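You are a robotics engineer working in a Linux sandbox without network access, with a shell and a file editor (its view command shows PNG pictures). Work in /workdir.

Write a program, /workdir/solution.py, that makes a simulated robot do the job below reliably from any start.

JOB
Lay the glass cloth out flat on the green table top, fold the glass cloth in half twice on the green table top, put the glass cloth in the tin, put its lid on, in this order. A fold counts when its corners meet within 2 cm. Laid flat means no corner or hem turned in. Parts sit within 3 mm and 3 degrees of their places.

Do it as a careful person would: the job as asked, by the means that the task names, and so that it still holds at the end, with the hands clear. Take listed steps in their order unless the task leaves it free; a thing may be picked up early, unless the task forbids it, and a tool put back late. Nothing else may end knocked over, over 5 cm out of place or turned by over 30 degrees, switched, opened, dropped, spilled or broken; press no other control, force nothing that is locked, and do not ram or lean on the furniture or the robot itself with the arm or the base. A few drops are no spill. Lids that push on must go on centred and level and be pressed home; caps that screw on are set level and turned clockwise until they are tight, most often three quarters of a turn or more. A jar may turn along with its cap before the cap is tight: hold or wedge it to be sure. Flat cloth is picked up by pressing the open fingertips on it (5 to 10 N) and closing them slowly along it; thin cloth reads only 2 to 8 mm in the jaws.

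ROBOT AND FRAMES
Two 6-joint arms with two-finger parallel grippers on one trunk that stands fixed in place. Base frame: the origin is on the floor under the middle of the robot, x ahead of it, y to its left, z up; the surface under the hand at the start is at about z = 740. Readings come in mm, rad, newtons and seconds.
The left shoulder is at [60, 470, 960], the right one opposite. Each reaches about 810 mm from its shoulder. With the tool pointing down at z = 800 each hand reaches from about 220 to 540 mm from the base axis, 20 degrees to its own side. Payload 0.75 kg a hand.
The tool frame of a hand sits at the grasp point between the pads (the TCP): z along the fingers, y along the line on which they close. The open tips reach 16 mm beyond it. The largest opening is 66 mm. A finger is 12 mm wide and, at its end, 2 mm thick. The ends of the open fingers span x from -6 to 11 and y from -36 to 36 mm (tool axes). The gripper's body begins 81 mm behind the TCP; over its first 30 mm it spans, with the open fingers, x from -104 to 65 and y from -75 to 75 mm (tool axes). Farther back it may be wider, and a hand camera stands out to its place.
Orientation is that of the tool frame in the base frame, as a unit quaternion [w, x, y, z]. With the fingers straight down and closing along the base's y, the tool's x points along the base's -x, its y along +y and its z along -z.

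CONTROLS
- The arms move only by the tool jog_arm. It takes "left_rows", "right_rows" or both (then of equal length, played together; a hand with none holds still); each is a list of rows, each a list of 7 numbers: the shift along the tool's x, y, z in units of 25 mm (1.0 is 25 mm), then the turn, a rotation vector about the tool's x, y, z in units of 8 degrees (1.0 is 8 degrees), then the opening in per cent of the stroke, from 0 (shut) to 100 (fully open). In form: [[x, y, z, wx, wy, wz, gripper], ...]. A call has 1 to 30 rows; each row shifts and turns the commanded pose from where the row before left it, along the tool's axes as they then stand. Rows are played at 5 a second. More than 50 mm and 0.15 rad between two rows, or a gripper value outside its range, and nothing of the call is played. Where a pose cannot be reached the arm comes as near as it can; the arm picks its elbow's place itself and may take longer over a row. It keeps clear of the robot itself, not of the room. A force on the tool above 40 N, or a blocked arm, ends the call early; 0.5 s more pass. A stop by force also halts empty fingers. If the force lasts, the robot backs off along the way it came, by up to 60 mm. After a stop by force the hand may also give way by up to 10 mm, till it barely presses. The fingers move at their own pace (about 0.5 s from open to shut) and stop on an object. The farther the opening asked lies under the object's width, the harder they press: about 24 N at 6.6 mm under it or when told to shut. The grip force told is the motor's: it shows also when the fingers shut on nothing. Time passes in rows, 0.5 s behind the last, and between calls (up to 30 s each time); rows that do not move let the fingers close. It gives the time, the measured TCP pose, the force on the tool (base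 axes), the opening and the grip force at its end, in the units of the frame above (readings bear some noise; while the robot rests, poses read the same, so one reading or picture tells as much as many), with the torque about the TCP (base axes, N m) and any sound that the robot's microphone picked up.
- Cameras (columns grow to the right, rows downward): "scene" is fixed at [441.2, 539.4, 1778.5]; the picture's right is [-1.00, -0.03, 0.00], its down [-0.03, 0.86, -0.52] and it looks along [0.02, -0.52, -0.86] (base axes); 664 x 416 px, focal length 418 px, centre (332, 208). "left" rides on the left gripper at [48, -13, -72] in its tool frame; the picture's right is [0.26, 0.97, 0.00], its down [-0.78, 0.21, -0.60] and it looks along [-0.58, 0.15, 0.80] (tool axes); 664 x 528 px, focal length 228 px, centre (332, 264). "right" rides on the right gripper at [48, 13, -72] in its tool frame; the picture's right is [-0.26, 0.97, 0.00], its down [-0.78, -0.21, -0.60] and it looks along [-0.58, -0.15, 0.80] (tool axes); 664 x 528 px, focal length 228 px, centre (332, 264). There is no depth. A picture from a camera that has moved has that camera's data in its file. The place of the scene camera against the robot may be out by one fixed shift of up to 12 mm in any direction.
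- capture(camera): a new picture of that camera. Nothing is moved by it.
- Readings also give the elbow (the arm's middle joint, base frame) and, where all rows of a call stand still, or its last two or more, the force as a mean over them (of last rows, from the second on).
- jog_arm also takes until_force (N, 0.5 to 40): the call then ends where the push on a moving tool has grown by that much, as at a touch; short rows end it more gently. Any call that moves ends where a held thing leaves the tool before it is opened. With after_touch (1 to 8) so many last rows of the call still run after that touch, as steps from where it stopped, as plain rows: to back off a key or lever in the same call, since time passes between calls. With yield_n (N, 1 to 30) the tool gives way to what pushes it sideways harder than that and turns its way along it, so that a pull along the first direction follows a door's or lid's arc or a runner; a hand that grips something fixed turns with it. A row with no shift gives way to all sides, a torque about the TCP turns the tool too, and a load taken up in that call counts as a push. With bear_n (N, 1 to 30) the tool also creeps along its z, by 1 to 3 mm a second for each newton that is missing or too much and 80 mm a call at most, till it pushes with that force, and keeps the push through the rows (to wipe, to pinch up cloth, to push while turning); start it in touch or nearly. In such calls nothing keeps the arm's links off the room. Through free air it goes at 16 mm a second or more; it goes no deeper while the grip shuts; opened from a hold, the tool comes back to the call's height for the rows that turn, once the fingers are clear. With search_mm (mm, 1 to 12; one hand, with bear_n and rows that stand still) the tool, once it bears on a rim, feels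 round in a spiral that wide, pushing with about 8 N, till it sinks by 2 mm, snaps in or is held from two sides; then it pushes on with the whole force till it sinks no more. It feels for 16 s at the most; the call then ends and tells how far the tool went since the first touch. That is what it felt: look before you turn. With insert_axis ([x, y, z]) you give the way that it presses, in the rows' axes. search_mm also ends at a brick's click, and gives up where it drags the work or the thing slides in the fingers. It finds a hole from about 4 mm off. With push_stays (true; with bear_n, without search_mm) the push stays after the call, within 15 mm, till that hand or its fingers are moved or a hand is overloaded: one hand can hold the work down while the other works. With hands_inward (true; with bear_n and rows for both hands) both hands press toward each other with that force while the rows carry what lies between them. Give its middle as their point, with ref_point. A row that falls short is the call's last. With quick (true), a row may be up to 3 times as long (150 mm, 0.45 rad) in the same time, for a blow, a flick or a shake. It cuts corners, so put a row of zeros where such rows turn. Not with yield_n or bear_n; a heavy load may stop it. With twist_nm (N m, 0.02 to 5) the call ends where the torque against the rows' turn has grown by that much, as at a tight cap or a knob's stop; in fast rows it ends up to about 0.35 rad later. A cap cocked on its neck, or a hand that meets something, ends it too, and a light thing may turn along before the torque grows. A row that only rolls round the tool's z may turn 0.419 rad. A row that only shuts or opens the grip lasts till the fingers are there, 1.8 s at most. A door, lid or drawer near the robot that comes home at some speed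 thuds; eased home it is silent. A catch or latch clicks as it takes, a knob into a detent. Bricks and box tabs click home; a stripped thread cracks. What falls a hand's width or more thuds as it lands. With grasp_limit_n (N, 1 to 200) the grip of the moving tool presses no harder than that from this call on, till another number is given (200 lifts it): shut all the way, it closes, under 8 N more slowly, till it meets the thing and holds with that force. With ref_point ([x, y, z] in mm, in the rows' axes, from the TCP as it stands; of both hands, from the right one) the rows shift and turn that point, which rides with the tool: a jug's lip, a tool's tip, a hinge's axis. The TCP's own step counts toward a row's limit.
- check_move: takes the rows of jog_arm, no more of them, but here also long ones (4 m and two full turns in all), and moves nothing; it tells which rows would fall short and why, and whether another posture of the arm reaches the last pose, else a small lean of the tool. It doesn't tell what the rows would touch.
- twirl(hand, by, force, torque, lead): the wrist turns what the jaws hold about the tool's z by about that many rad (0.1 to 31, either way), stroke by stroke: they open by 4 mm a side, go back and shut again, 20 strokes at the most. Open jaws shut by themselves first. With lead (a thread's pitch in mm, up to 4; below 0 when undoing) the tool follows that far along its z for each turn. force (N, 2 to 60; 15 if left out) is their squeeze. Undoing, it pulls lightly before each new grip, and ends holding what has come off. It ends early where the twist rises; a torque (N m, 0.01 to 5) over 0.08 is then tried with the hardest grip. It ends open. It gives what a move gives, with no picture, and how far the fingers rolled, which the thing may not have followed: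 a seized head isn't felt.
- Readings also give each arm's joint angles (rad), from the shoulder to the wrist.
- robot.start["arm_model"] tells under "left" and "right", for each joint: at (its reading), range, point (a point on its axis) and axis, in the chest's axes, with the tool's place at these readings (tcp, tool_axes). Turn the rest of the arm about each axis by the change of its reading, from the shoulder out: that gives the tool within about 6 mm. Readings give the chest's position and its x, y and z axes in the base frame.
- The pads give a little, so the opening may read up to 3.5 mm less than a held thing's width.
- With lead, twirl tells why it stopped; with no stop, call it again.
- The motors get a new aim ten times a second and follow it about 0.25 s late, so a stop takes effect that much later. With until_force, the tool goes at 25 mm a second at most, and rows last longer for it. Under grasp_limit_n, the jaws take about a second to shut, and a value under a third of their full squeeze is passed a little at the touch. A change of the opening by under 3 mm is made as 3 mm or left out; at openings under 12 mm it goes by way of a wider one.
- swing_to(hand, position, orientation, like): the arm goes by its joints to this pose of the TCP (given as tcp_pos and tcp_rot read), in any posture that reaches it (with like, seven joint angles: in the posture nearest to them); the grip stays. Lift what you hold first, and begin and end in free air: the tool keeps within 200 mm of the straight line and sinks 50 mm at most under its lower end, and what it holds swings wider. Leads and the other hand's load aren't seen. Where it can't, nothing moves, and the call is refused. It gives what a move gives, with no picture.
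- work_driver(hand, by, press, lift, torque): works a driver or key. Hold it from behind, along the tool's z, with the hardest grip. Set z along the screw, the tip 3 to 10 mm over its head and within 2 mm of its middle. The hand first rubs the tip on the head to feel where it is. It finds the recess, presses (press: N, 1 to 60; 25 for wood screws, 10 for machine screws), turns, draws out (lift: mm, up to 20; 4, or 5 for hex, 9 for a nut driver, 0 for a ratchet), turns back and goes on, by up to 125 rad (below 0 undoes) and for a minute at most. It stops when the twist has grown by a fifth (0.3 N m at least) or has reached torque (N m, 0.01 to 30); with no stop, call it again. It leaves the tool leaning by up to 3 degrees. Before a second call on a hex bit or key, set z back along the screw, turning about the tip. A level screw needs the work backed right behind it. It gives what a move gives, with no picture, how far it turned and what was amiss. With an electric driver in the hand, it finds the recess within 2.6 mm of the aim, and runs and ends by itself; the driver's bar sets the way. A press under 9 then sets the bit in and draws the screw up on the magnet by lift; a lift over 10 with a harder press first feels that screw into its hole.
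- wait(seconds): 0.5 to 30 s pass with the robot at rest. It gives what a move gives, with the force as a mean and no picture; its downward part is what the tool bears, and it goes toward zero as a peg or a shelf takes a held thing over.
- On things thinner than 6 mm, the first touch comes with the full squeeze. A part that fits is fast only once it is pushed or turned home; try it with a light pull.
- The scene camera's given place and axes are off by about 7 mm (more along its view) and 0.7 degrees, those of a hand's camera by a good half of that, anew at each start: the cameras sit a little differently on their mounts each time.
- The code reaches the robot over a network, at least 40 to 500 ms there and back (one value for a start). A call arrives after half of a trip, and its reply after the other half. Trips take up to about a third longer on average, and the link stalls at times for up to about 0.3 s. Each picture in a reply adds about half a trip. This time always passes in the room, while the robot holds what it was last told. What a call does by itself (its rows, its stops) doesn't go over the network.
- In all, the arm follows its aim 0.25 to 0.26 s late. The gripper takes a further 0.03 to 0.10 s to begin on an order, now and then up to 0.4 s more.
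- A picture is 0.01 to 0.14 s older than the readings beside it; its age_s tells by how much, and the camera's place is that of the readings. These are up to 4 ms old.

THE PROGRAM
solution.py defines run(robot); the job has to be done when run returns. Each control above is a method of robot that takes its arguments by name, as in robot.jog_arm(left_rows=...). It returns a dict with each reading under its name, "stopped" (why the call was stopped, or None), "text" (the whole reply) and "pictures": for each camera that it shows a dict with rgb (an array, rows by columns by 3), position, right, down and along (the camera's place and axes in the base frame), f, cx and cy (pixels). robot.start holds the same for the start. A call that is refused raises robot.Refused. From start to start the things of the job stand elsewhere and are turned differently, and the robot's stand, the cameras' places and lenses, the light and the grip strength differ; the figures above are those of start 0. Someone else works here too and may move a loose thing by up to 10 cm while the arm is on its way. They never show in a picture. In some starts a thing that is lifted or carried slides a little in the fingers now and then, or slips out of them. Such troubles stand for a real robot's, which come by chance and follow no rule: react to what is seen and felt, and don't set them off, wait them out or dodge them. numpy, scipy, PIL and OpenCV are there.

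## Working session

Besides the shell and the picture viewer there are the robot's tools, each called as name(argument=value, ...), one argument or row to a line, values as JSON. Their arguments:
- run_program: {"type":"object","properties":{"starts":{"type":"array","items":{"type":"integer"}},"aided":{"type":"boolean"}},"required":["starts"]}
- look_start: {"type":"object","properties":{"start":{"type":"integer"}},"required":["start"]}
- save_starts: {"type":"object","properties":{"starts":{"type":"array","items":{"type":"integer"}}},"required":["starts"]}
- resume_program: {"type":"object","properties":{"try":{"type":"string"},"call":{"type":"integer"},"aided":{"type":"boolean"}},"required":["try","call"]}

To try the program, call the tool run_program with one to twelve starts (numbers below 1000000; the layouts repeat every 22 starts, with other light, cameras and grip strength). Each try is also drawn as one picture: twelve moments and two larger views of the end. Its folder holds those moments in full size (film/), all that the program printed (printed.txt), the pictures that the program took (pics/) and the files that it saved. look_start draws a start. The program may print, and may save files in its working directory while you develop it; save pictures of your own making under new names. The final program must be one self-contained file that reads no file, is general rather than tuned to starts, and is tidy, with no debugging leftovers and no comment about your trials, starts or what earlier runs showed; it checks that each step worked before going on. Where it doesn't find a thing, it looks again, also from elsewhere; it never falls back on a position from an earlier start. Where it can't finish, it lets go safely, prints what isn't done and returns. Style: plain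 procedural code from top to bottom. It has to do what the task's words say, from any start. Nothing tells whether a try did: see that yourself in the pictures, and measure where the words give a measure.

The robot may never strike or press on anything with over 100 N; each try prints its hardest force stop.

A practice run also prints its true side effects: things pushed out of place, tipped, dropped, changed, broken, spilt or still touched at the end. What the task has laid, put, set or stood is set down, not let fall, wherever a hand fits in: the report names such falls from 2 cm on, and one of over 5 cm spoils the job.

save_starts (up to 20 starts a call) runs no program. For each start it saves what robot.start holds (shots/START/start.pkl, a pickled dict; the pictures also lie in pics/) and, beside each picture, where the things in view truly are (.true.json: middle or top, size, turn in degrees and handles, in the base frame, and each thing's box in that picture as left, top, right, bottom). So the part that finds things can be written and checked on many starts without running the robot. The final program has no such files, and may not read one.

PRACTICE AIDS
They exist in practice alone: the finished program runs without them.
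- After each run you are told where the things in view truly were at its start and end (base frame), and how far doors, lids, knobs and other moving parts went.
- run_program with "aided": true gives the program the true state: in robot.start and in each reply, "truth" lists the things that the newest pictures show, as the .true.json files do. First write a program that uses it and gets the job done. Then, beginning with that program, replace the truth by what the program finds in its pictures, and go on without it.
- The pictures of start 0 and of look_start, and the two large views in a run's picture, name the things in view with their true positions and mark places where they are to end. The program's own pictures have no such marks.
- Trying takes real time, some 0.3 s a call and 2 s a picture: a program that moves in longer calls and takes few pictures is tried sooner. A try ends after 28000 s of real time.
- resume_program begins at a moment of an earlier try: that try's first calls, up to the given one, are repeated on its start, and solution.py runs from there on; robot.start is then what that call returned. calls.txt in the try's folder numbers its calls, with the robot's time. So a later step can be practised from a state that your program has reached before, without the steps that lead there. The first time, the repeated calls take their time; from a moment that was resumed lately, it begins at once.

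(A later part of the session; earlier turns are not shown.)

View /workdir/view/a.png

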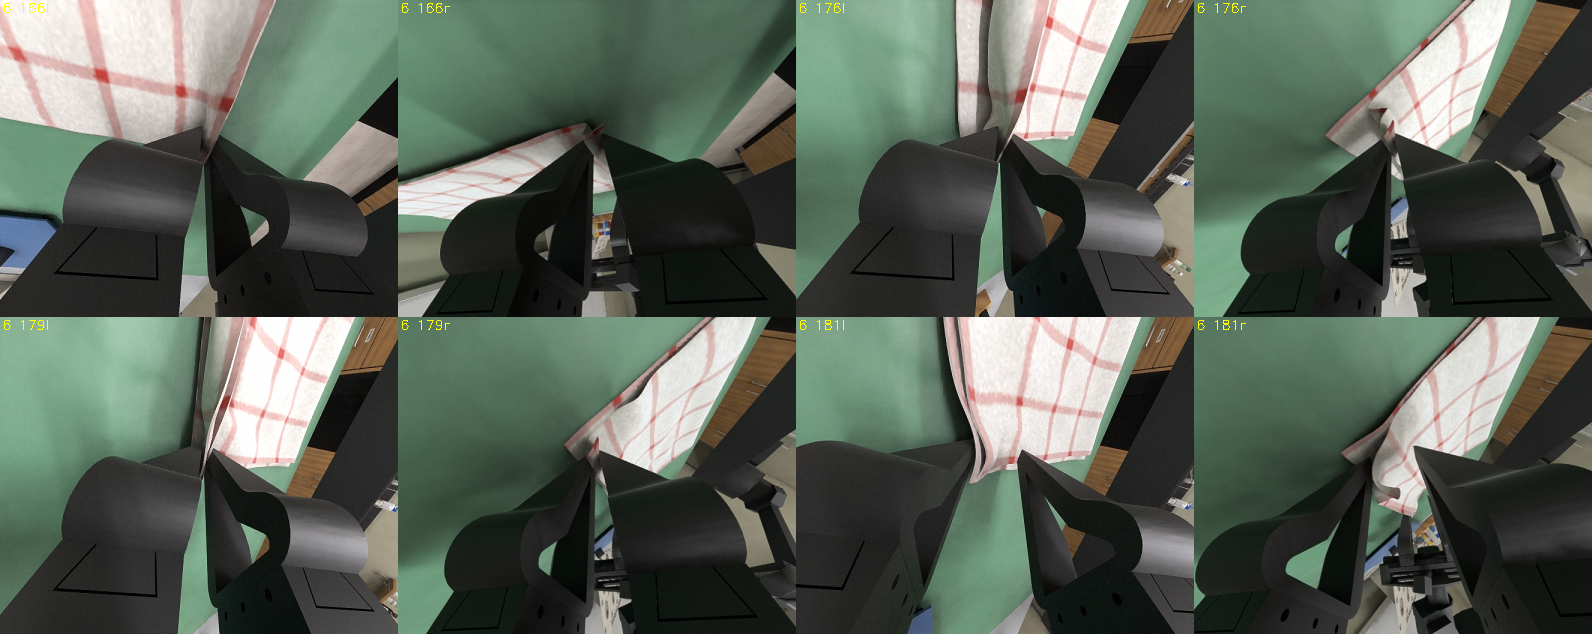

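```bash
cd /workdir; ls; ls dev dev/parts; wc -l dev/parts/*
```

```text
cnt
dev
pics
runs
shots
solution.py
start0
view
dev:
build.sh
c1.py
c2.py
c3.py
c4.py
c5.py
c6.py
cp.py
curl.py
cz.py
dbg.py
dl.py
e1.py
e2.py
e3.py
e4.py
ears.py
ed.py
f1.py
f2.py
fake.py
lg.sh
lib0.py
m.py
mv.py
off.py
parts
parts_v1
parts_v10
parts_v11
parts_v12
parts_v2
parts_v3
parts_v4
parts_v5
parts_v6
parts_v7
parts_v8
parts_v9
pin.py
pp.py
rel.py
roll.py
rounds.py
seq.py
sol.py
summ.py
sv.py
t1.py
t10.py
t11.py
t12.py
t13.py
t2.py
t3.py
t4.py
t9.py
tc.py
v1.py
x1.py
x10.py
x11.py
x12.py
x13.py
x14.py
x15.py
x16.py
x17.py
x18.py
x19.py
x2.py
x20.py
x21.py
x22.py
x23.py
x24.py
x25.py
x3.py
x4.py
x5.py
x6.py
x7.py
x8.py
x9.py
xb.py
zq.py

dev/parts:
p1.py
p2.py
p3.py
p4.py
p5.py
p6.py
p7.py
p9.py
  408 dev/parts/p1.py
  243 dev/parts/p2.py
  113 dev/parts/p3.py
  168 dev/parts/p4.py
  585 dev/parts/p5.py
  183 dev/parts/p6.py
  184 dev/parts/p7.py
   84 dev/parts/p9.py
 1968 total
```

```bash
cd /workdir; cat dev/parts/p1*; cat dev/parts/p2*
```

```text
"""Lay the glass cloth flat, fold it twice, put it in the tin and put the lid on.

Lengths are in mm and angles in degrees; places are in the base frame. The pose
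of a hand is the point between its fingertips together with the tool's axes.
"""
from itertools import product

import cv2
import numpy as np
from scipy.ndimage import gaussian_filter1d, map_coordinates
from scipy.optimize import least_squares
from scipy.spatial.transform import Rotation

HANDS = ("left", "right")
SIDE = {"left": 1.0, "right": -1.0}
OTHER = {"left": "right", "right": "left"}
UP = np.array([0.0, 0.0, 1.0])

# The arms and their grippers.
UPPER_ARM, FOREARM, WRIST_TO_TCP = 305.9, 300.0, 200.0
STROKE = 66.0
TIP = np.array([4.0, 0.0, 16.0])
GRIPPER_HULL = np.array([[x, s * y, z] for s in (1, -1) for x, y, z in (
    (56, 27, -64), (68, 27, -80), (20, 75, -81), (-20, 75, -81),
    (-104, 25, -81), (-132, 25, -105), (18, 54, -40), (-18, 54, -40))], float)
FINGER_HULL = np.array([[4, y, z] for y in (-16, 16) for z in (16, -24)], float)
GRIPPER_BALLS = np.array([
    (0, 0, -5, 20), (0, 22, -50, 20), (0, -22, -50, 20), (58, 0, -76, 32), (-50, 0, -118, 20),
    (-102, 0, -116, 33), (0, 0, -130, 38), (0, 0, -165, 40), (0, 0, -200, 45),
    *((0, y, -95, 22) for y in (-60, -30, 0, 30, 60))], float)
BALL_RADII = np.r_[GRIPPER_BALLS[:, 3], np.full(5, 48.0)]
STAND_FRONT, STAND_TOP = 184.0, 865.0

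# The things of the job.
TABLE = 740.0
CLOTH, STRIPE = 346.0, 8.0
TIN_HALF, TIN_RIM = 112.7, 790.0
LID_HALF, LID_PLATE, KNOB_TOP, KNOB_WIDTH = 114.0, 751.0, 774.0, 24.0

state = {}


class Unfinished(Exception):
    """A step of the job cannot be done."""


# ---------------------------------------------------------------- geometry

def unit(v):
    return np.asarray(v, float) / (np.linalg.norm(v, axis=-1, keepdims=True) + 1e-9)


def dot(a, b):
    return (a * b).sum(axis=-1)


def distance(a, b):
    return np.linalg.norm(np.subtract(a, b), axis=-1)


def at(xy, z):
    return np.array([xy[0], xy[1], z], float)


def direction(angle):
    return np.array([np.cos(np.radians(angle)), np.sin(np.radians(angle))])


def bearing(v):
    return np.degrees(np.arctan2(v[1], v[0]))


def wrapped(angle, period=360.0):
    return (angle + period / 2) % period - period / 2


def about_z(angle):
    return Rotation.from_euler("z", angle, degrees=True).as_matrix()


def tool_axes(heading, tilt=0.0, roll=0.0):
    """Fingers down, leaning by tilt toward heading and closing across it; roll leans them sideways."""
    angles = np.stack(np.broadcast_arrays(heading, roll, np.negative(tilt)), axis=-1)
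    return Rotation.from_euler("ZXY", angles, degrees=True).as_matrix() @ np.diag([-1.0, 1.0, -1.0])


def heading_of(axes):
    return bearing(axes[:, 1]) - 90


def angle_between(axes, other):
    return np.degrees(np.arccos(np.clip(((axes * other).sum(axis=(-1, -2)) - 1) / 2, -1, 1)))


# ---------------------------------------------------------------- arm model

def azimuth(hand, place):
    return bearing(np.asarray(place)[:2] - state["shoulder"][hand][:2])


def joint_lines(hand, tcp, axes):
    """Axis and a point on it for each of the six joints, from the shoulder out."""
    shoulder, fingers = state["shoulder"][hand], axes[..., 2]
    wrist = tcp - WRIST_TO_TCP * fingers
    arm = wrist - shoulder
    out, span = unit(arm * [1, 1, 0]), np.linalg.norm(arm, axis=-1)
    cosine = (span ** 2 + UPPER_ARM ** 2 - FOREARM ** 2) / (2 * span * UPPER_ARM)
    rise = (np.arctan2(arm[..., 2], dot(arm, out)) + np.arccos(np.minimum(cosine, 1.0)))[..., None]
    elbow = shoulder + UPPER_ARM * (np.cos(rise) * out + np.sin(rise) * UP)
    forearm, across = unit(wrist - elbow), np.cross(UP, out)
    return [(UP, shoulder), (across, shoulder), (across, elbow), (forearm, wrist),
            (unit(np.cross(forearm, fingers)), wrist), (fingers, wrist)]


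def wrist_roll(hand, tip, axes):
    bend = joint_lines(hand, tip - axes @ TIP, axes)[4][0]
    return np.degrees(np.arctan2(dot(bend, axes[..., 0]), dot(bend, axes[..., 1])))


def within_reach(hand, tip, axes, margin=0.0):
    lines = joint_lines(hand, tip - axes @ TIP, axes)
    (_, shoulder), (across, _), (_, elbow), (forearm, wrist), (bend, _), (fingers, _) = lines
    return ((distance(wrist, shoulder) < 586 - margin) & (elbow[..., 2] > shoulder[2] + 60)
            & (dot(forearm, fingers) > -0.5) & (dot(forearm, fingers) < 0.975)
            & (dot(bend, across) > 0.25) & (np.abs(wrist_roll(hand, tip, axes)) < 150))


def misalignment(lines, offsets):
    """Rigid motion of the tool that results from offsets of the joint readings."""
    turn, shift = np.eye(3), np.zeros(3)
    for (axis, point), offset in list(zip(lines, offsets))[::-1]:
        step = cv2.Rodrigues(np.radians(offset) * axis)[0]
        turn, shift = step @ turn, step @ (shift - point) + point
    return turn, shift


def read_pose(hand):
    w, x, y, z = state["readings"][hand + "_tcp_rot"]
    return (np.array(state["readings"][hand + "_tcp_pos"], float),
            Rotation.from_quat([x, y, z, w]).as_matrix())


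def corrected(hand, tcp, axes):
    turn, shift = misalignment(joint_lines(hand, tcp, axes), state["offsets"][hand])
    return turn @ (tcp + axes @ TIP) + shift, turn @ axes


def pose_of(hand):
    """Where the fingertips truly are."""
    return corrected(hand, *read_pose(hand))


def aim_of(hand):
    """Where the fingertips were last sent."""
    return corrected(hand, *state["aim"][hand])


def as_read(hand, tip, axes):
    """The readings at which the fingertips truly have this pose."""
    tcp, read = tip - axes @ TIP, axes
    for _ in range(4):
        turn, shift = misalignment(joint_lines(hand, tcp, read), state["offsets"][hand])
        tcp, read = turn.T @ (tip - axes @ TIP - shift), turn.T @ axes
    return tcp, read


def turn_between(hand, start, end):
    """The turn from one pose to another (in tool axes) that does not pass the wrist's stop."""
    turn = Rotation.from_matrix(start[1].T @ end[1]).as_rotvec()
    (base, roll), (last_base, last_roll) = (
        (azimuth(hand, tip), wrapped(heading_of(axes) - azimuth(hand, tip)))
        for tip, axes in (start[:2], end[:2]))
    swing = wrapped(last_base - base) + last_roll - roll
    if abs(swing) > 100 and swing * (start[1] @ turn)[2] < 0:
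        turn -= 2 * np.pi * unit(turn)
    return turn


def on_gripper(tip, axes, points):
    """Where points given in the tool's frame are."""
    return tip + (points - TIP) @ np.swapaxes(axes, -1, -2)


def clear_of_things(tip, axes):
    """Whether the gripper stays off the table, the stand and the tin's walls."""
    body, fingers = on_gripper(tip, axes, GRIPPER_HULL), on_gripper(tip, axes, FINGER_HULL)
    blocked = (body[..., 2] < TABLE + 20) | (body[..., 0] < STAND_FRONT) & (body[..., 2] < STAND_TOP)
    blocked = blocked.any(axis=-1)
    for points, inside in ((body, 0), (fingers, TIN_HALF - 12)) if "tin" in state else ():
        off_centre = square_distance(points[..., :2], state["tin"])
        blocked |= ((off_centre > inside) & (off_centre < TIN_HALF + 12)
                    & (points[..., 2] < TIN_RIM + 10)).any(axis=-1)
    return ~blocked


def square_distance(points, place):
    """Half the side of the square about place (x, y, yaw) on which each point lies."""
    return np.abs((points - place[:2]) @ about_z(place[2])[:2, :2]).max(axis=-1)


def least_tilt(hand, tip, heading, low=0, high=45, margin=0.0):
    """The most upright tilt with which the hand gets there, or None."""
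    for tilt in range(low, high + 1, 3):
        axes = tool_axes(heading, tilt)
        if within_reach(hand, tip, axes, margin):
            return tilt if clear_of_things(tip, axes) else None
    return None


def arm_balls(hand, tip, axes):
    """The centres of balls with BALL_RADII that cover the gripper and the forearm."""
    (_, elbow), (_, wrist) = joint_lines(hand, tip - axes @ TIP, axes)[2:4]
    return np.concatenate([on_gripper(tip, axes, GRIPPER_BALLS[:, :3]),
                           np.linspace(wrist, elbow, 6, axis=-2)[..., 1:, :]], axis=-2)


def gap_between(one, other):
    """The free space between two arms given as balls; one may be a stack of them."""
    return (distance(one[..., None, :], other) - BALL_RADII[:, None] - BALL_RADII).min(axis=(-1, -2))


def postures(hand, tip, candidates, costs, margin=0.0):
    """Those of the candidate axes with which a hand can be at tip and their costs, cheapest first."""
    usable = within_reach(hand, tip, candidates, margin) & clear_of_things(tip, candidates)
    order = np.flatnonzero(usable & np.isfinite(costs))
    order = order[np.argsort(costs[order])][:500]
    return candidates[order], costs[order]


def keep_apart(tips, ways):
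    """The cheapest postures in which the hands don't touch, as (axes by hand, cost), or None."""
    if not all(len(costs) for _, costs in ways.values()):
        return None
    if len(ways) == 1:
        (hand, (candidates, costs)), = ways.items()
        return {hand: candidates[0]}, costs[0]
    (left, left_costs), (right, right_costs) = ways["left"], ways["right"]
    left_balls = arm_balls("left", tips["left"], left)
    best, least = None, np.inf
    for axes, cost, balls in zip(right, right_costs, arm_balls("right", tips["right"], right)):
        count = np.searchsorted(left_costs, least - cost)
        if count == 0:
            break
        gaps = gap_between(left_balls[:count], balls)
        totals = np.where(gaps > 20, cost + left_costs[:count] + 1.5 * np.maximum(40 - gaps, 0), np.inf)
        if totals.min() < least:
            best, least = {"left": left[np.argmin(totals)], "right": axes}, totals.min()
    return best and (best, least)


# ---------------------------------------------------------------- moving

def grip_width(hand):
    return state["readings"][hand + "_grip_width"]


def follow(paths, speed=240.0, rest=0, **options):
    """Take hands through their waypoints (tip, axes, opening); None keeps a value.

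    The hands' paths have equally many waypoints and are played together.
    Returns False if the motion was stopped early.
    """
    rows = {hand: [] for hand in paths}
    for waypoints in zip(*paths.values()):
        legs, count = {}, 1
        for hand, (tip, axes, opening) in zip(paths, waypoints):
            last_tip, last_axes = aim_of(hand)
            start = state["aim"][hand]
            goal = start if tip is None and axes is None else as_read(
                hand, last_tip if tip is None else np.asarray(tip, float), last_axes if axes is None else axes)
            shift = goal[0] - start[0]
            turn = turn_between(hand, start, goal)
            count = max(count, int(np.linalg.norm(shift) / (speed / 5)) + 1,
                        int(np.degrees(np.linalg.norm(turn)) / 8.4) + 1)
            legs[hand] = (start[1], shift, turn)
            state["aim"][hand] = goal
            if opening is not None:
                state["opening"][hand] = min(100.0, 100.0 * opening / STROKE)
        for hand, (axes, shift, turn) in legs.items():
            for _ in range(count):
                row = [*(axes.T @ shift / count / 25), *(np.degrees(turn) / count / 8)]
                rows[hand].append([round(float(v), 5) for v in row + [state["opening"][hand]]])
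                axes = axes @ cv2.Rodrigues(turn / count)[0]
    for hand in rows:
        rows[hand] += [[0.0] * 6 + [float(state["opening"][hand])]] * rest
    arrived = True
    for first in range(0, len(next(iter(rows.values()))), 30):
        batch = {hand + "_rows": rows[hand][first:first + 30] for hand in rows}
        reply = state["readings"] = state["robot"].jog_arm(**batch, **options)
        arrived = not reply["stopped"] and "out of reach" not in reply["text"]
        if not arrived:
            break
    if not arrived or any(distance(read_pose(hand)[0], state["aim"][hand][0]) > 45 for hand in paths):
        note("LOST", reply["stopped"], [(h, read_pose(h)[0], state["aim"][h][0]) for h in paths], [l for l in reply["text"].split("\n") if not l.startswith(("left_", "right_", "chest", "time", "truth"))][:3])  #D
        lose_aim(paths)
        arrived = False
    trace(paths)  #D
    return arrived


def lose_aim(hands):
    """After a motion that ended early, all that is known of the hands' aims is where they are."""
    for hand in hands:
        state["aim"][hand] = read_pose(hand)
        state["adrift"].add(hand)


def regain_aim(hand):
    """Send a hand in free air to its aim outright, so that later steps start from a known pose."""
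    tcp, axes = state["aim"][hand]
    try:
        state["readings"] = state["robot"].swing_to(
            hand=hand, position=tcp.tolist(), like=[*state["readings"][hand + "_joint angles"][:-1], 0.0],
            orientation=np.roll(Rotation.from_matrix(axes).as_quat(), 1).tolist())
        state["adrift"].discard(hand)
    except state["robot"].Refused as refusal:
        note("REFUSED", refusal)  #D
        lose_aim([hand])


def move(goals, speed=240.0, rest=0, **options):
    return follow({hand: [goal] for hand, goal in goals.items()}, speed, rest, **options)


def set_grip(hands, opening):
    """Open or shut the fingers; if a stop halts them on the way, they are told again."""
    return any(move({hand: (None, None, opening) for hand in hands}, rest=1) for _ in range(3))


def come_down(hand, tip, axes, tolerance):
    """Lower a hand onto a pose in free air, which friction and weight hold it off.

    Each descent comes the same way and allows for what the last one missed by.
    """
    aim, aside = tip + 5 * UP, at(8 * direction(azimuth(hand, tip) + 90), 0)
    for _ in range(5):
        follow({hand: [(aim + aside + 30 * UP, axes, None), (aim + 14 * UP, None, None), (aim, None, None)]},
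               speed=80, rest=2)
        miss = tip - pose_of(hand)[0]
        note("came down", miss)  #D
        if np.linalg.norm(miss * [1, 1, 0.5]) < tolerance:
            return
        aim = aim + np.clip(miss, -12, 12)


def parking(hand):
    """A pose back over the stand, out of the scene camera's view of the table."""
    return np.array([150.0, SIDE[hand] * 200, 930.0]), tool_axes(-SIDE[hand] * 70), STROKE


def drawn_in(hand, tip, axes):
    """The tip, or if the arm can't stretch so far, a point that much nearer the shoulder."""
    inward = at(unit(state["shoulder"][hand][:2] - tip[:2]), 0)
    return next((tip + step * inward for step in range(0, 90, 10)
                 if within_reach(hand, tip + step * inward, axes)), tip)


def route(hand, start, goal, height):
    """Waypoints from one pose to another by way of that height."""
    far = distance(goal[0][:2], start[0][:2]) > 60
    rise, over = (drawn_in(hand, at(tip, max(tip[2], height)), axes) if far else tip
                  for tip, axes in (start[:2], goal[:2]))
    return [(rise, start[1], None), (over, *goal[1:]), goal]


def crowding(stages, height):
    """How badly the arms get in each other's way if they go to these goals in turn."""
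    poses, total = {hand: aim_of(hand) for hand in HANDS}, 0.0
    for goals in stages:
        paths = {hand: route(hand, poses[hand], goals[hand], height) for hand in goals}
        for leg in range(3):
            ends = dict(poses, **{hand: paths[hand][leg][:2] for hand in goals})
            for share in np.linspace(0.125, 1, 8):
                balls = []
                for hand in HANDS:
                    (tip, axes), end = poses[hand], ends[hand][0]
                    turn = cv2.Rodrigues(share * turn_between(hand, poses[hand], ends[hand]))[0]
                    balls.append(arm_balls(hand, tip + share * (end - tip), axes @ turn))
                total += max(14 - gap_between(*balls), 0)
            poses = ends
    return total


def travel(goals, height=880.0):
    """Go to poses (tip, axes, opening), one hand after the other if they would meet."""
    choices = [[goals]]
    for hand in goals:
        other = OTHER[hand]
        in_turn = [{hand: goals[hand]}] + ([{other: goals[other]}] if other in goals else [])
        choices += [in_turn, [{other: parking(other)}] + in_turn]
    if crowding(choices[0], height) > 0:
        choices.sort(key=lambda stages: crowding(stages, height) + 3 * len(stages))
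        note("crowded", [(len(s), crowding(s, height)) for s in choices])  #D
    for stage in choices[0]:
        if not any(follow({hand: route(hand, aim_of(hand), goal, height + extra)
                           for hand, goal in stage.items()}) for extra in (0, 30)):
            for hand in stage:
                if aim_of(hand)[0][2] > TABLE + 130 and state["opening"][hand] > 0:
                    state["aim"][hand] = as_read(hand, *parking(hand)[:2])
                    regain_aim(hand)
            return False
        for hand in state["adrift"] & set(stage):
            regain_aim(hand)
    return True


def park(hands):
    return travel({hand: parking(hand) for hand in hands}, height=920.0)

# ---------------------------------------------------------------- pictures

def colour_classes(shot):
    """Sort the pixels into green table, blue tinware and white or red cloth."""
    smooth = cv2.GaussianBlur(shot["rgb"].astype(np.float32), (0, 0), 0.7)
    log = np.log(smooth + 6)
    green = log[..., 1] - (log[..., 0] + log[..., 2]) / 2
    blue = log[..., 2] - log[..., 0]
    table = (green > 0.14) & (smooth[..., 1] > 70)
    if shot["camera"] not in state["table colour"] or table.mean() > 0.2:
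        state["table colour"][shot["camera"]] = [
            np.median(channel[table]) for channel in (green, blue, smooth[..., 1])]
    green0, blue0, light = state["table colour"][shot["camera"]]
    shot["smooth"], shot["light"] = smooth, light
    shot["green"] = (green > green0 - 0.11) & (smooth[..., 1] > 0.2 * light)
    shot["blue"] = ~shot["green"] & (blue > blue0 + 0.14) & (smooth[..., 2] > 0.12 * light)
    shot["white"] = ~shot["green"] & (blue < blue0 + 0.06) & (smooth.max(axis=2) > 0.55 * light)
    red = log[..., 0] - log[..., 1]
    shot["red"] = np.clip(red - np.median(red[shot["white"]]) if shot["white"].any() else red, 0, 0.5)


def prepare(camera, picture):
    shot = {"camera": camera, "rgb": picture["rgb"], "f": picture["f"],
            "centre": np.array([picture["cx"], picture["cy"]], float),
            "position": np.array(picture["position"], float),
            "axes": np.array([picture[k] for k in ("right", "down", "along")], float).T}
    colour_classes(shot)
    if camera in HANDS:
        shot["tcp"], shot["tool"] = read_pose(camera)
        shot["lines"] = joint_lines(camera, shot["tcp"], shot["tool"])
        if grip_width(camera) > 60:
            measure_mount(shot)
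    return shot


def snap(camera):
    reply = state["robot"].capture(camera=camera)
    record(camera, reply)  #D
    return prepare(camera, reply["pictures"][camera])


def camera_pose(shot):
    """The calibrated place and axes of the camera that took the picture."""
    camera = shot["camera"]
    offsets = state["offsets"][camera]
    if camera == "scene":
        turn = cv2.Rodrigues(np.radians(offsets[3:]))[0]
        return shot["position"] + offsets[:3], turn @ shot["axes"]
    turn, shift = misalignment(shot["lines"], offsets)
    position = shot["position"] + shot["tool"] @ state["mount"][camera]
    return turn @ position + shift, turn @ shot["axes"]


def project(shot, points, camera=None):
    position, axes = camera or camera_pose(shot)
    seen = (points - position) @ axes
    return seen[..., :2] / np.maximum(seen[..., 2:], 1.0) * shot["f"] + shot["centre"]


def on_plane(shot, pixels, z):
    """Where the rays through these pixels meet the level plane at height z."""
    position, axes = camera_pose(shot)
    flat = (np.atleast_2d(pixels) - shot["centre"]) / shot["f"]
    rays = np.c_[flat, np.ones(len(flat))] @ axes.T
    return position[:2] + rays[:, :2] * (z - position[2]) / np.minimum(rays[:, 2:], -0.05)


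def measure_mount(shot):
    """Learn how the camera sits on its hand from the open fingertips in the picture."""
    hand = shot["camera"]
    half = grip_width(hand) / 2 + 0.5
    tips = shot["tcp"] + np.array([[8.6, half, 16.7], [8.6, -half, 16.7]]) @ shot["tool"].T

    def seen_with(mount):
        return project(shot, tips, (shot["position"] + shot["tool"] @ mount, shot["axes"]))

    nominal, found = seen_with(np.zeros(3)), []
    for pixel, opposite in zip(nominal, nominal[::-1]):
        left, top = (pixel - 32).astype(int)
        window = shot["smooth"][top:top + 65, left:left + 65].max(axis=2)
        dark, bright = np.percentile(window, [6, 65])
        if dark > 0.6 * bright:
            return
        rows, cols = np.nonzero(largest_blob(window < (dark + bright) / 2))
        end = np.argmax(0.6 * np.sign(opposite[0] - pixel[0]) * cols - rows)
        if min(cols[end], rows[end], 64 - cols[end]) < 3:
            return
        found.append([left + cols[end] + 0.5, top + rows[end] + 0.5])
    fit = least_squares(lambda mount: (seen_with(mount) - found).ravel(), np.zeros(3))
    if np.abs(fit.fun).max() < 2 and np.linalg.norm(fit.x) < 14:
        state["mounts seen"][hand].append(fit.x)
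        state["mount"][hand] = np.median(state["mounts seen"][hand], axis=0)


def largest_blob(mask):
    count, labels, stats, _ = cv2.connectedComponentsWithStats(mask.astype(np.uint8))
    return labels == 1 + np.argmax(stats[1:, 4]) if count > 1 else mask


def outlines(mask):
    found, _ = cv2.findContours(mask.astype(np.uint8), cv2.RETR_EXTERNAL, cv2.CHAIN_APPROX_NONE)
    return sorted((c[:, 0] for c in found), key=cv2.contourArea, reverse=True)


def viewpoint(hand, target, standoff, heading=None, low=0):
    """A pose from which the hand's camera sees the target clear of the fingers."""
    headings = [azimuth(hand, target)] if heading is None else [heading, azimuth(hand, target)]
    for heading in headings:
        for tilt in range(low, 66, 3):
            axes = tool_axes(heading, tilt)
            lens = target - standoff * axes @ unit([-0.085, 0.0, 1.0])
            tip = lens + axes @ (TIP - [48.0, 0.0, -72.0])
            if within_reach(hand, tip, axes):
                return tip, axes, STROKE
    raise Unfinished("a place is too far off to look at")


# ---------------------------------------------------------------- tin and lid

def solid(kind, place, lift=0.0):
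    """Corners of the tin or of the lid's plate, standing at place (x, y, yaw)."""
    if kind == "tin":
        quarter, levels = [(TIN_HALF - 4.5, TIN_HALF), (TIN_HALF, TIN_HALF - 4.5)], (TABLE, TIN_RIM)
    else:
        quarter, levels = [(LID_HALF, LID_HALF)], (LID_PLATE - 2, LID_PLATE + 0.5)
    corners = np.array([[sx * x, sy * y, z + lift] for x, y in quarter
                        for sx in (1, -1) for sy in (1, -1) for z in levels])
    return corners @ about_z(place[2]).T + at(place, 0)


def hull_distance(corners, pixels):
    """Signed distance of each pixel from the convex outline of the corners."""
    hull = corners[cv2.convexHull(corners.astype(np.float32), returnPoints=False)[:, 0]]
    sides = np.roll(hull, -1, axis=0) - hull
    normals = np.c_[sides[:, 1], -sides[:, 0]] / np.linalg.norm(sides, axis=1)[:, None]
    return (pixels @ normals.T - (normals * hull).sum(axis=1)).max(axis=1)


def blue_edge(shot, outline):
    """The parts of a blue blob's outline that border on the table, to a fraction of a pixel."""
    along = np.roll(outline, -4, axis=0) - np.roll(outline, 4, axis=0)
    normals = np.c_[-along[:, 1], along[:, 0]] / (np.linalg.norm(along, axis=1)[:, None] + 1e-9)
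    probes = outline[:, None] + np.arange(-3, 4.1, 0.5)[:, None] * normals[:, None]
    rows, cols = probes[..., 1], probes[..., 0]
    blueness = shot["smooth"][..., 2] - shot["smooth"][..., 1]
    profile = map_coordinates(blueness, [rows, cols], order=1, mode="nearest")
    inner, outer = profile[:, :2].mean(axis=1), profile[:, -2:].mean(axis=1)
    on_table = map_coordinates(shot["green"].astype(np.uint8), [rows[:, -1], cols[:, -1]], order=0)
    share = np.clip((profile - outer[:, None]) / (inner - outer + 1e-6)[:, None], 0, 1)
    edge = outline + (share.sum(axis=1) * 0.5 - 3.25)[:, None] * normals + 0.5
    return edge[(on_table > 0) & (inner - outer > 15)]


def blue_blobs(shot):
    """The outlines of all blue things in the picture, and their edges against the table."""
    blobs = [c for c in outlines(shot["blue"]) if cv2.contourArea(c) > 150]
    return blobs, np.vstack([np.zeros((0, 2))] + [blue_edge(shot, c) for c in blobs])


def shows_knob(shot, place):
    """Whether there is something dark where the knob of a lid at this place would be."""
    def brightness(radius, heights):
        probes = np.array([at(place[:2] + radius * direction(angle), z)
                           for angle in range(0, 360, 30) for z in heights])
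        return map_coordinates(shot["smooth"][..., 2], project(shot, probes).T[::-1] - 0.5, order=1)

    note("knob", shot["camera"], place, np.percentile(brightness(6, (756, 764, 772)), 30) / np.median(brightness(45, [751])))  #D
    return np.percentile(brightness(6, (756, 764, 772)), 30) < 0.8 * np.median(brightness(45, [751]))


def find(shot, kind, near=None, lift=0.0):
    """Fit the tin or the lid, raised by lift, to the picture. Returns (place, edge pixels) or None."""
    top = lift + (TIN_RIM if kind == "tin" else LID_PLATE)
    blobs, edges = blue_blobs(shot)
    best = None
    for blob in blobs[:4]:
        spread = on_plane(shot, blob, top).astype(np.float32)
        middle, size, yaw = cv2.minAreaRect(spread)
        starts = [np.array([*middle, yaw])] if 120 < max(size) < 400 else []
        if near is not None and np.median(square_distance(spread, near)) < 170:
            starts.append(np.array(near, float))
        for place in starts:
            for reach in (190, 165):
                edge = edges[square_distance(on_plane(shot, edges, top), place) < reach]
                if len(edge) < 60:
                    break
                edge = edge[::len(edge) // 150 + 1]
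                fit = least_squares(lambda p: hull_distance(project(shot, solid(kind, p, lift)), edge),
                                    place, loss="soft_l1", f_scale=0.5)
                place = fit.x
            else:
                scale = np.linalg.norm(camera_pose(shot)[0] - at(place, top)) / shot["f"]
                misfit = np.percentile(np.abs(fit.fun), 70) * scale
                local = (on_plane(shot, edge, top) - place[:2]) @ about_z(place[2])[:2, :2]
                sure = 0.1 < np.mean(np.abs(local[:, 0]) > np.abs(local[:, 1])) < 0.9
                if near is None:
                    likely = shows_knob(shot, place) == (kind == "lid")
                else:
                    likely = np.linalg.norm(place[:2] - near[:2]) < 150
                if sure and likely and misfit < 18 and (best is None or misfit < best[0]):
                    best = (misfit, place, edge[np.abs(fit.fun) * scale < 3 * misfit + 3])
    note("find", shot["camera"], kind, best and best[:2], best and len(best[2]))  #D
    return best and best[1:]


def calibrate():
    """Fit the scene camera's pose and the joints' offsets to all sightings of tin and lid.

    A sighting is a thing at rest with its edges in pictures from several cameras.
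    """
    sightings, cameras = state["sightings"], ("scene",) + HANDS
    spread = np.array([7, 7, 8, 0.45, 0.45, 0.45] + [1.5, 0.6, 0.6, 3.5, 2.5, 4.0] * 2)
    working = {}
    for hand in HANDS:
        tcp = at(state["shoulder"][hand][:2] + 500 * direction(-SIDE[hand] * 40), TABLE + 20)
        working[hand] = tcp, joint_lines(hand, tcp, tool_axes(0))

    def misfits(values):
        state["offsets"].update(zip(cameras, values[:18].reshape(3, 6)))
        terms = [0.3 * values[:18] / spread]
        for hand, (tcp, lines) in working.items():
            turn, shift = misalignment(lines, state["offsets"][hand])
            terms.append(0.3 * (turn @ tcp + shift - tcp) / 4.0)
        for sighting, place in zip(sightings, values[18:].reshape(-1, 3)):
            sighting["place"] = place
            for shot, edge in sighting["views"]:
                error = hull_distance(project(shot, solid(sighting["kind"], place)), edge)
                terms.append(error / (1 + error ** 2) ** 0.25 * np.sqrt(25 / len(edge)))
        return np.concatenate(terms)

    first = np.concatenate([state["offsets"][c] for c in cameras] + [s["place"] for s in sightings])
    fit = least_squares(misfits, first, max_nfev=25)
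    misfits(fit.x)
    note("calibrated", state["offsets"], state["mount"], [s["place"] for s in sightings], fit.cost)  #D


def find_table(shot):
    """The green top's extent: least and greatest x and y."""
    green = cv2.morphologyEx(shot["green"].astype(np.uint8), cv2.MORPH_OPEN, np.ones((5, 5)))
    rim = on_plane(shot, outlines(green)[0] + 0.5, TABLE)
    return np.percentile(rim, [3, 97], axis=0)
```

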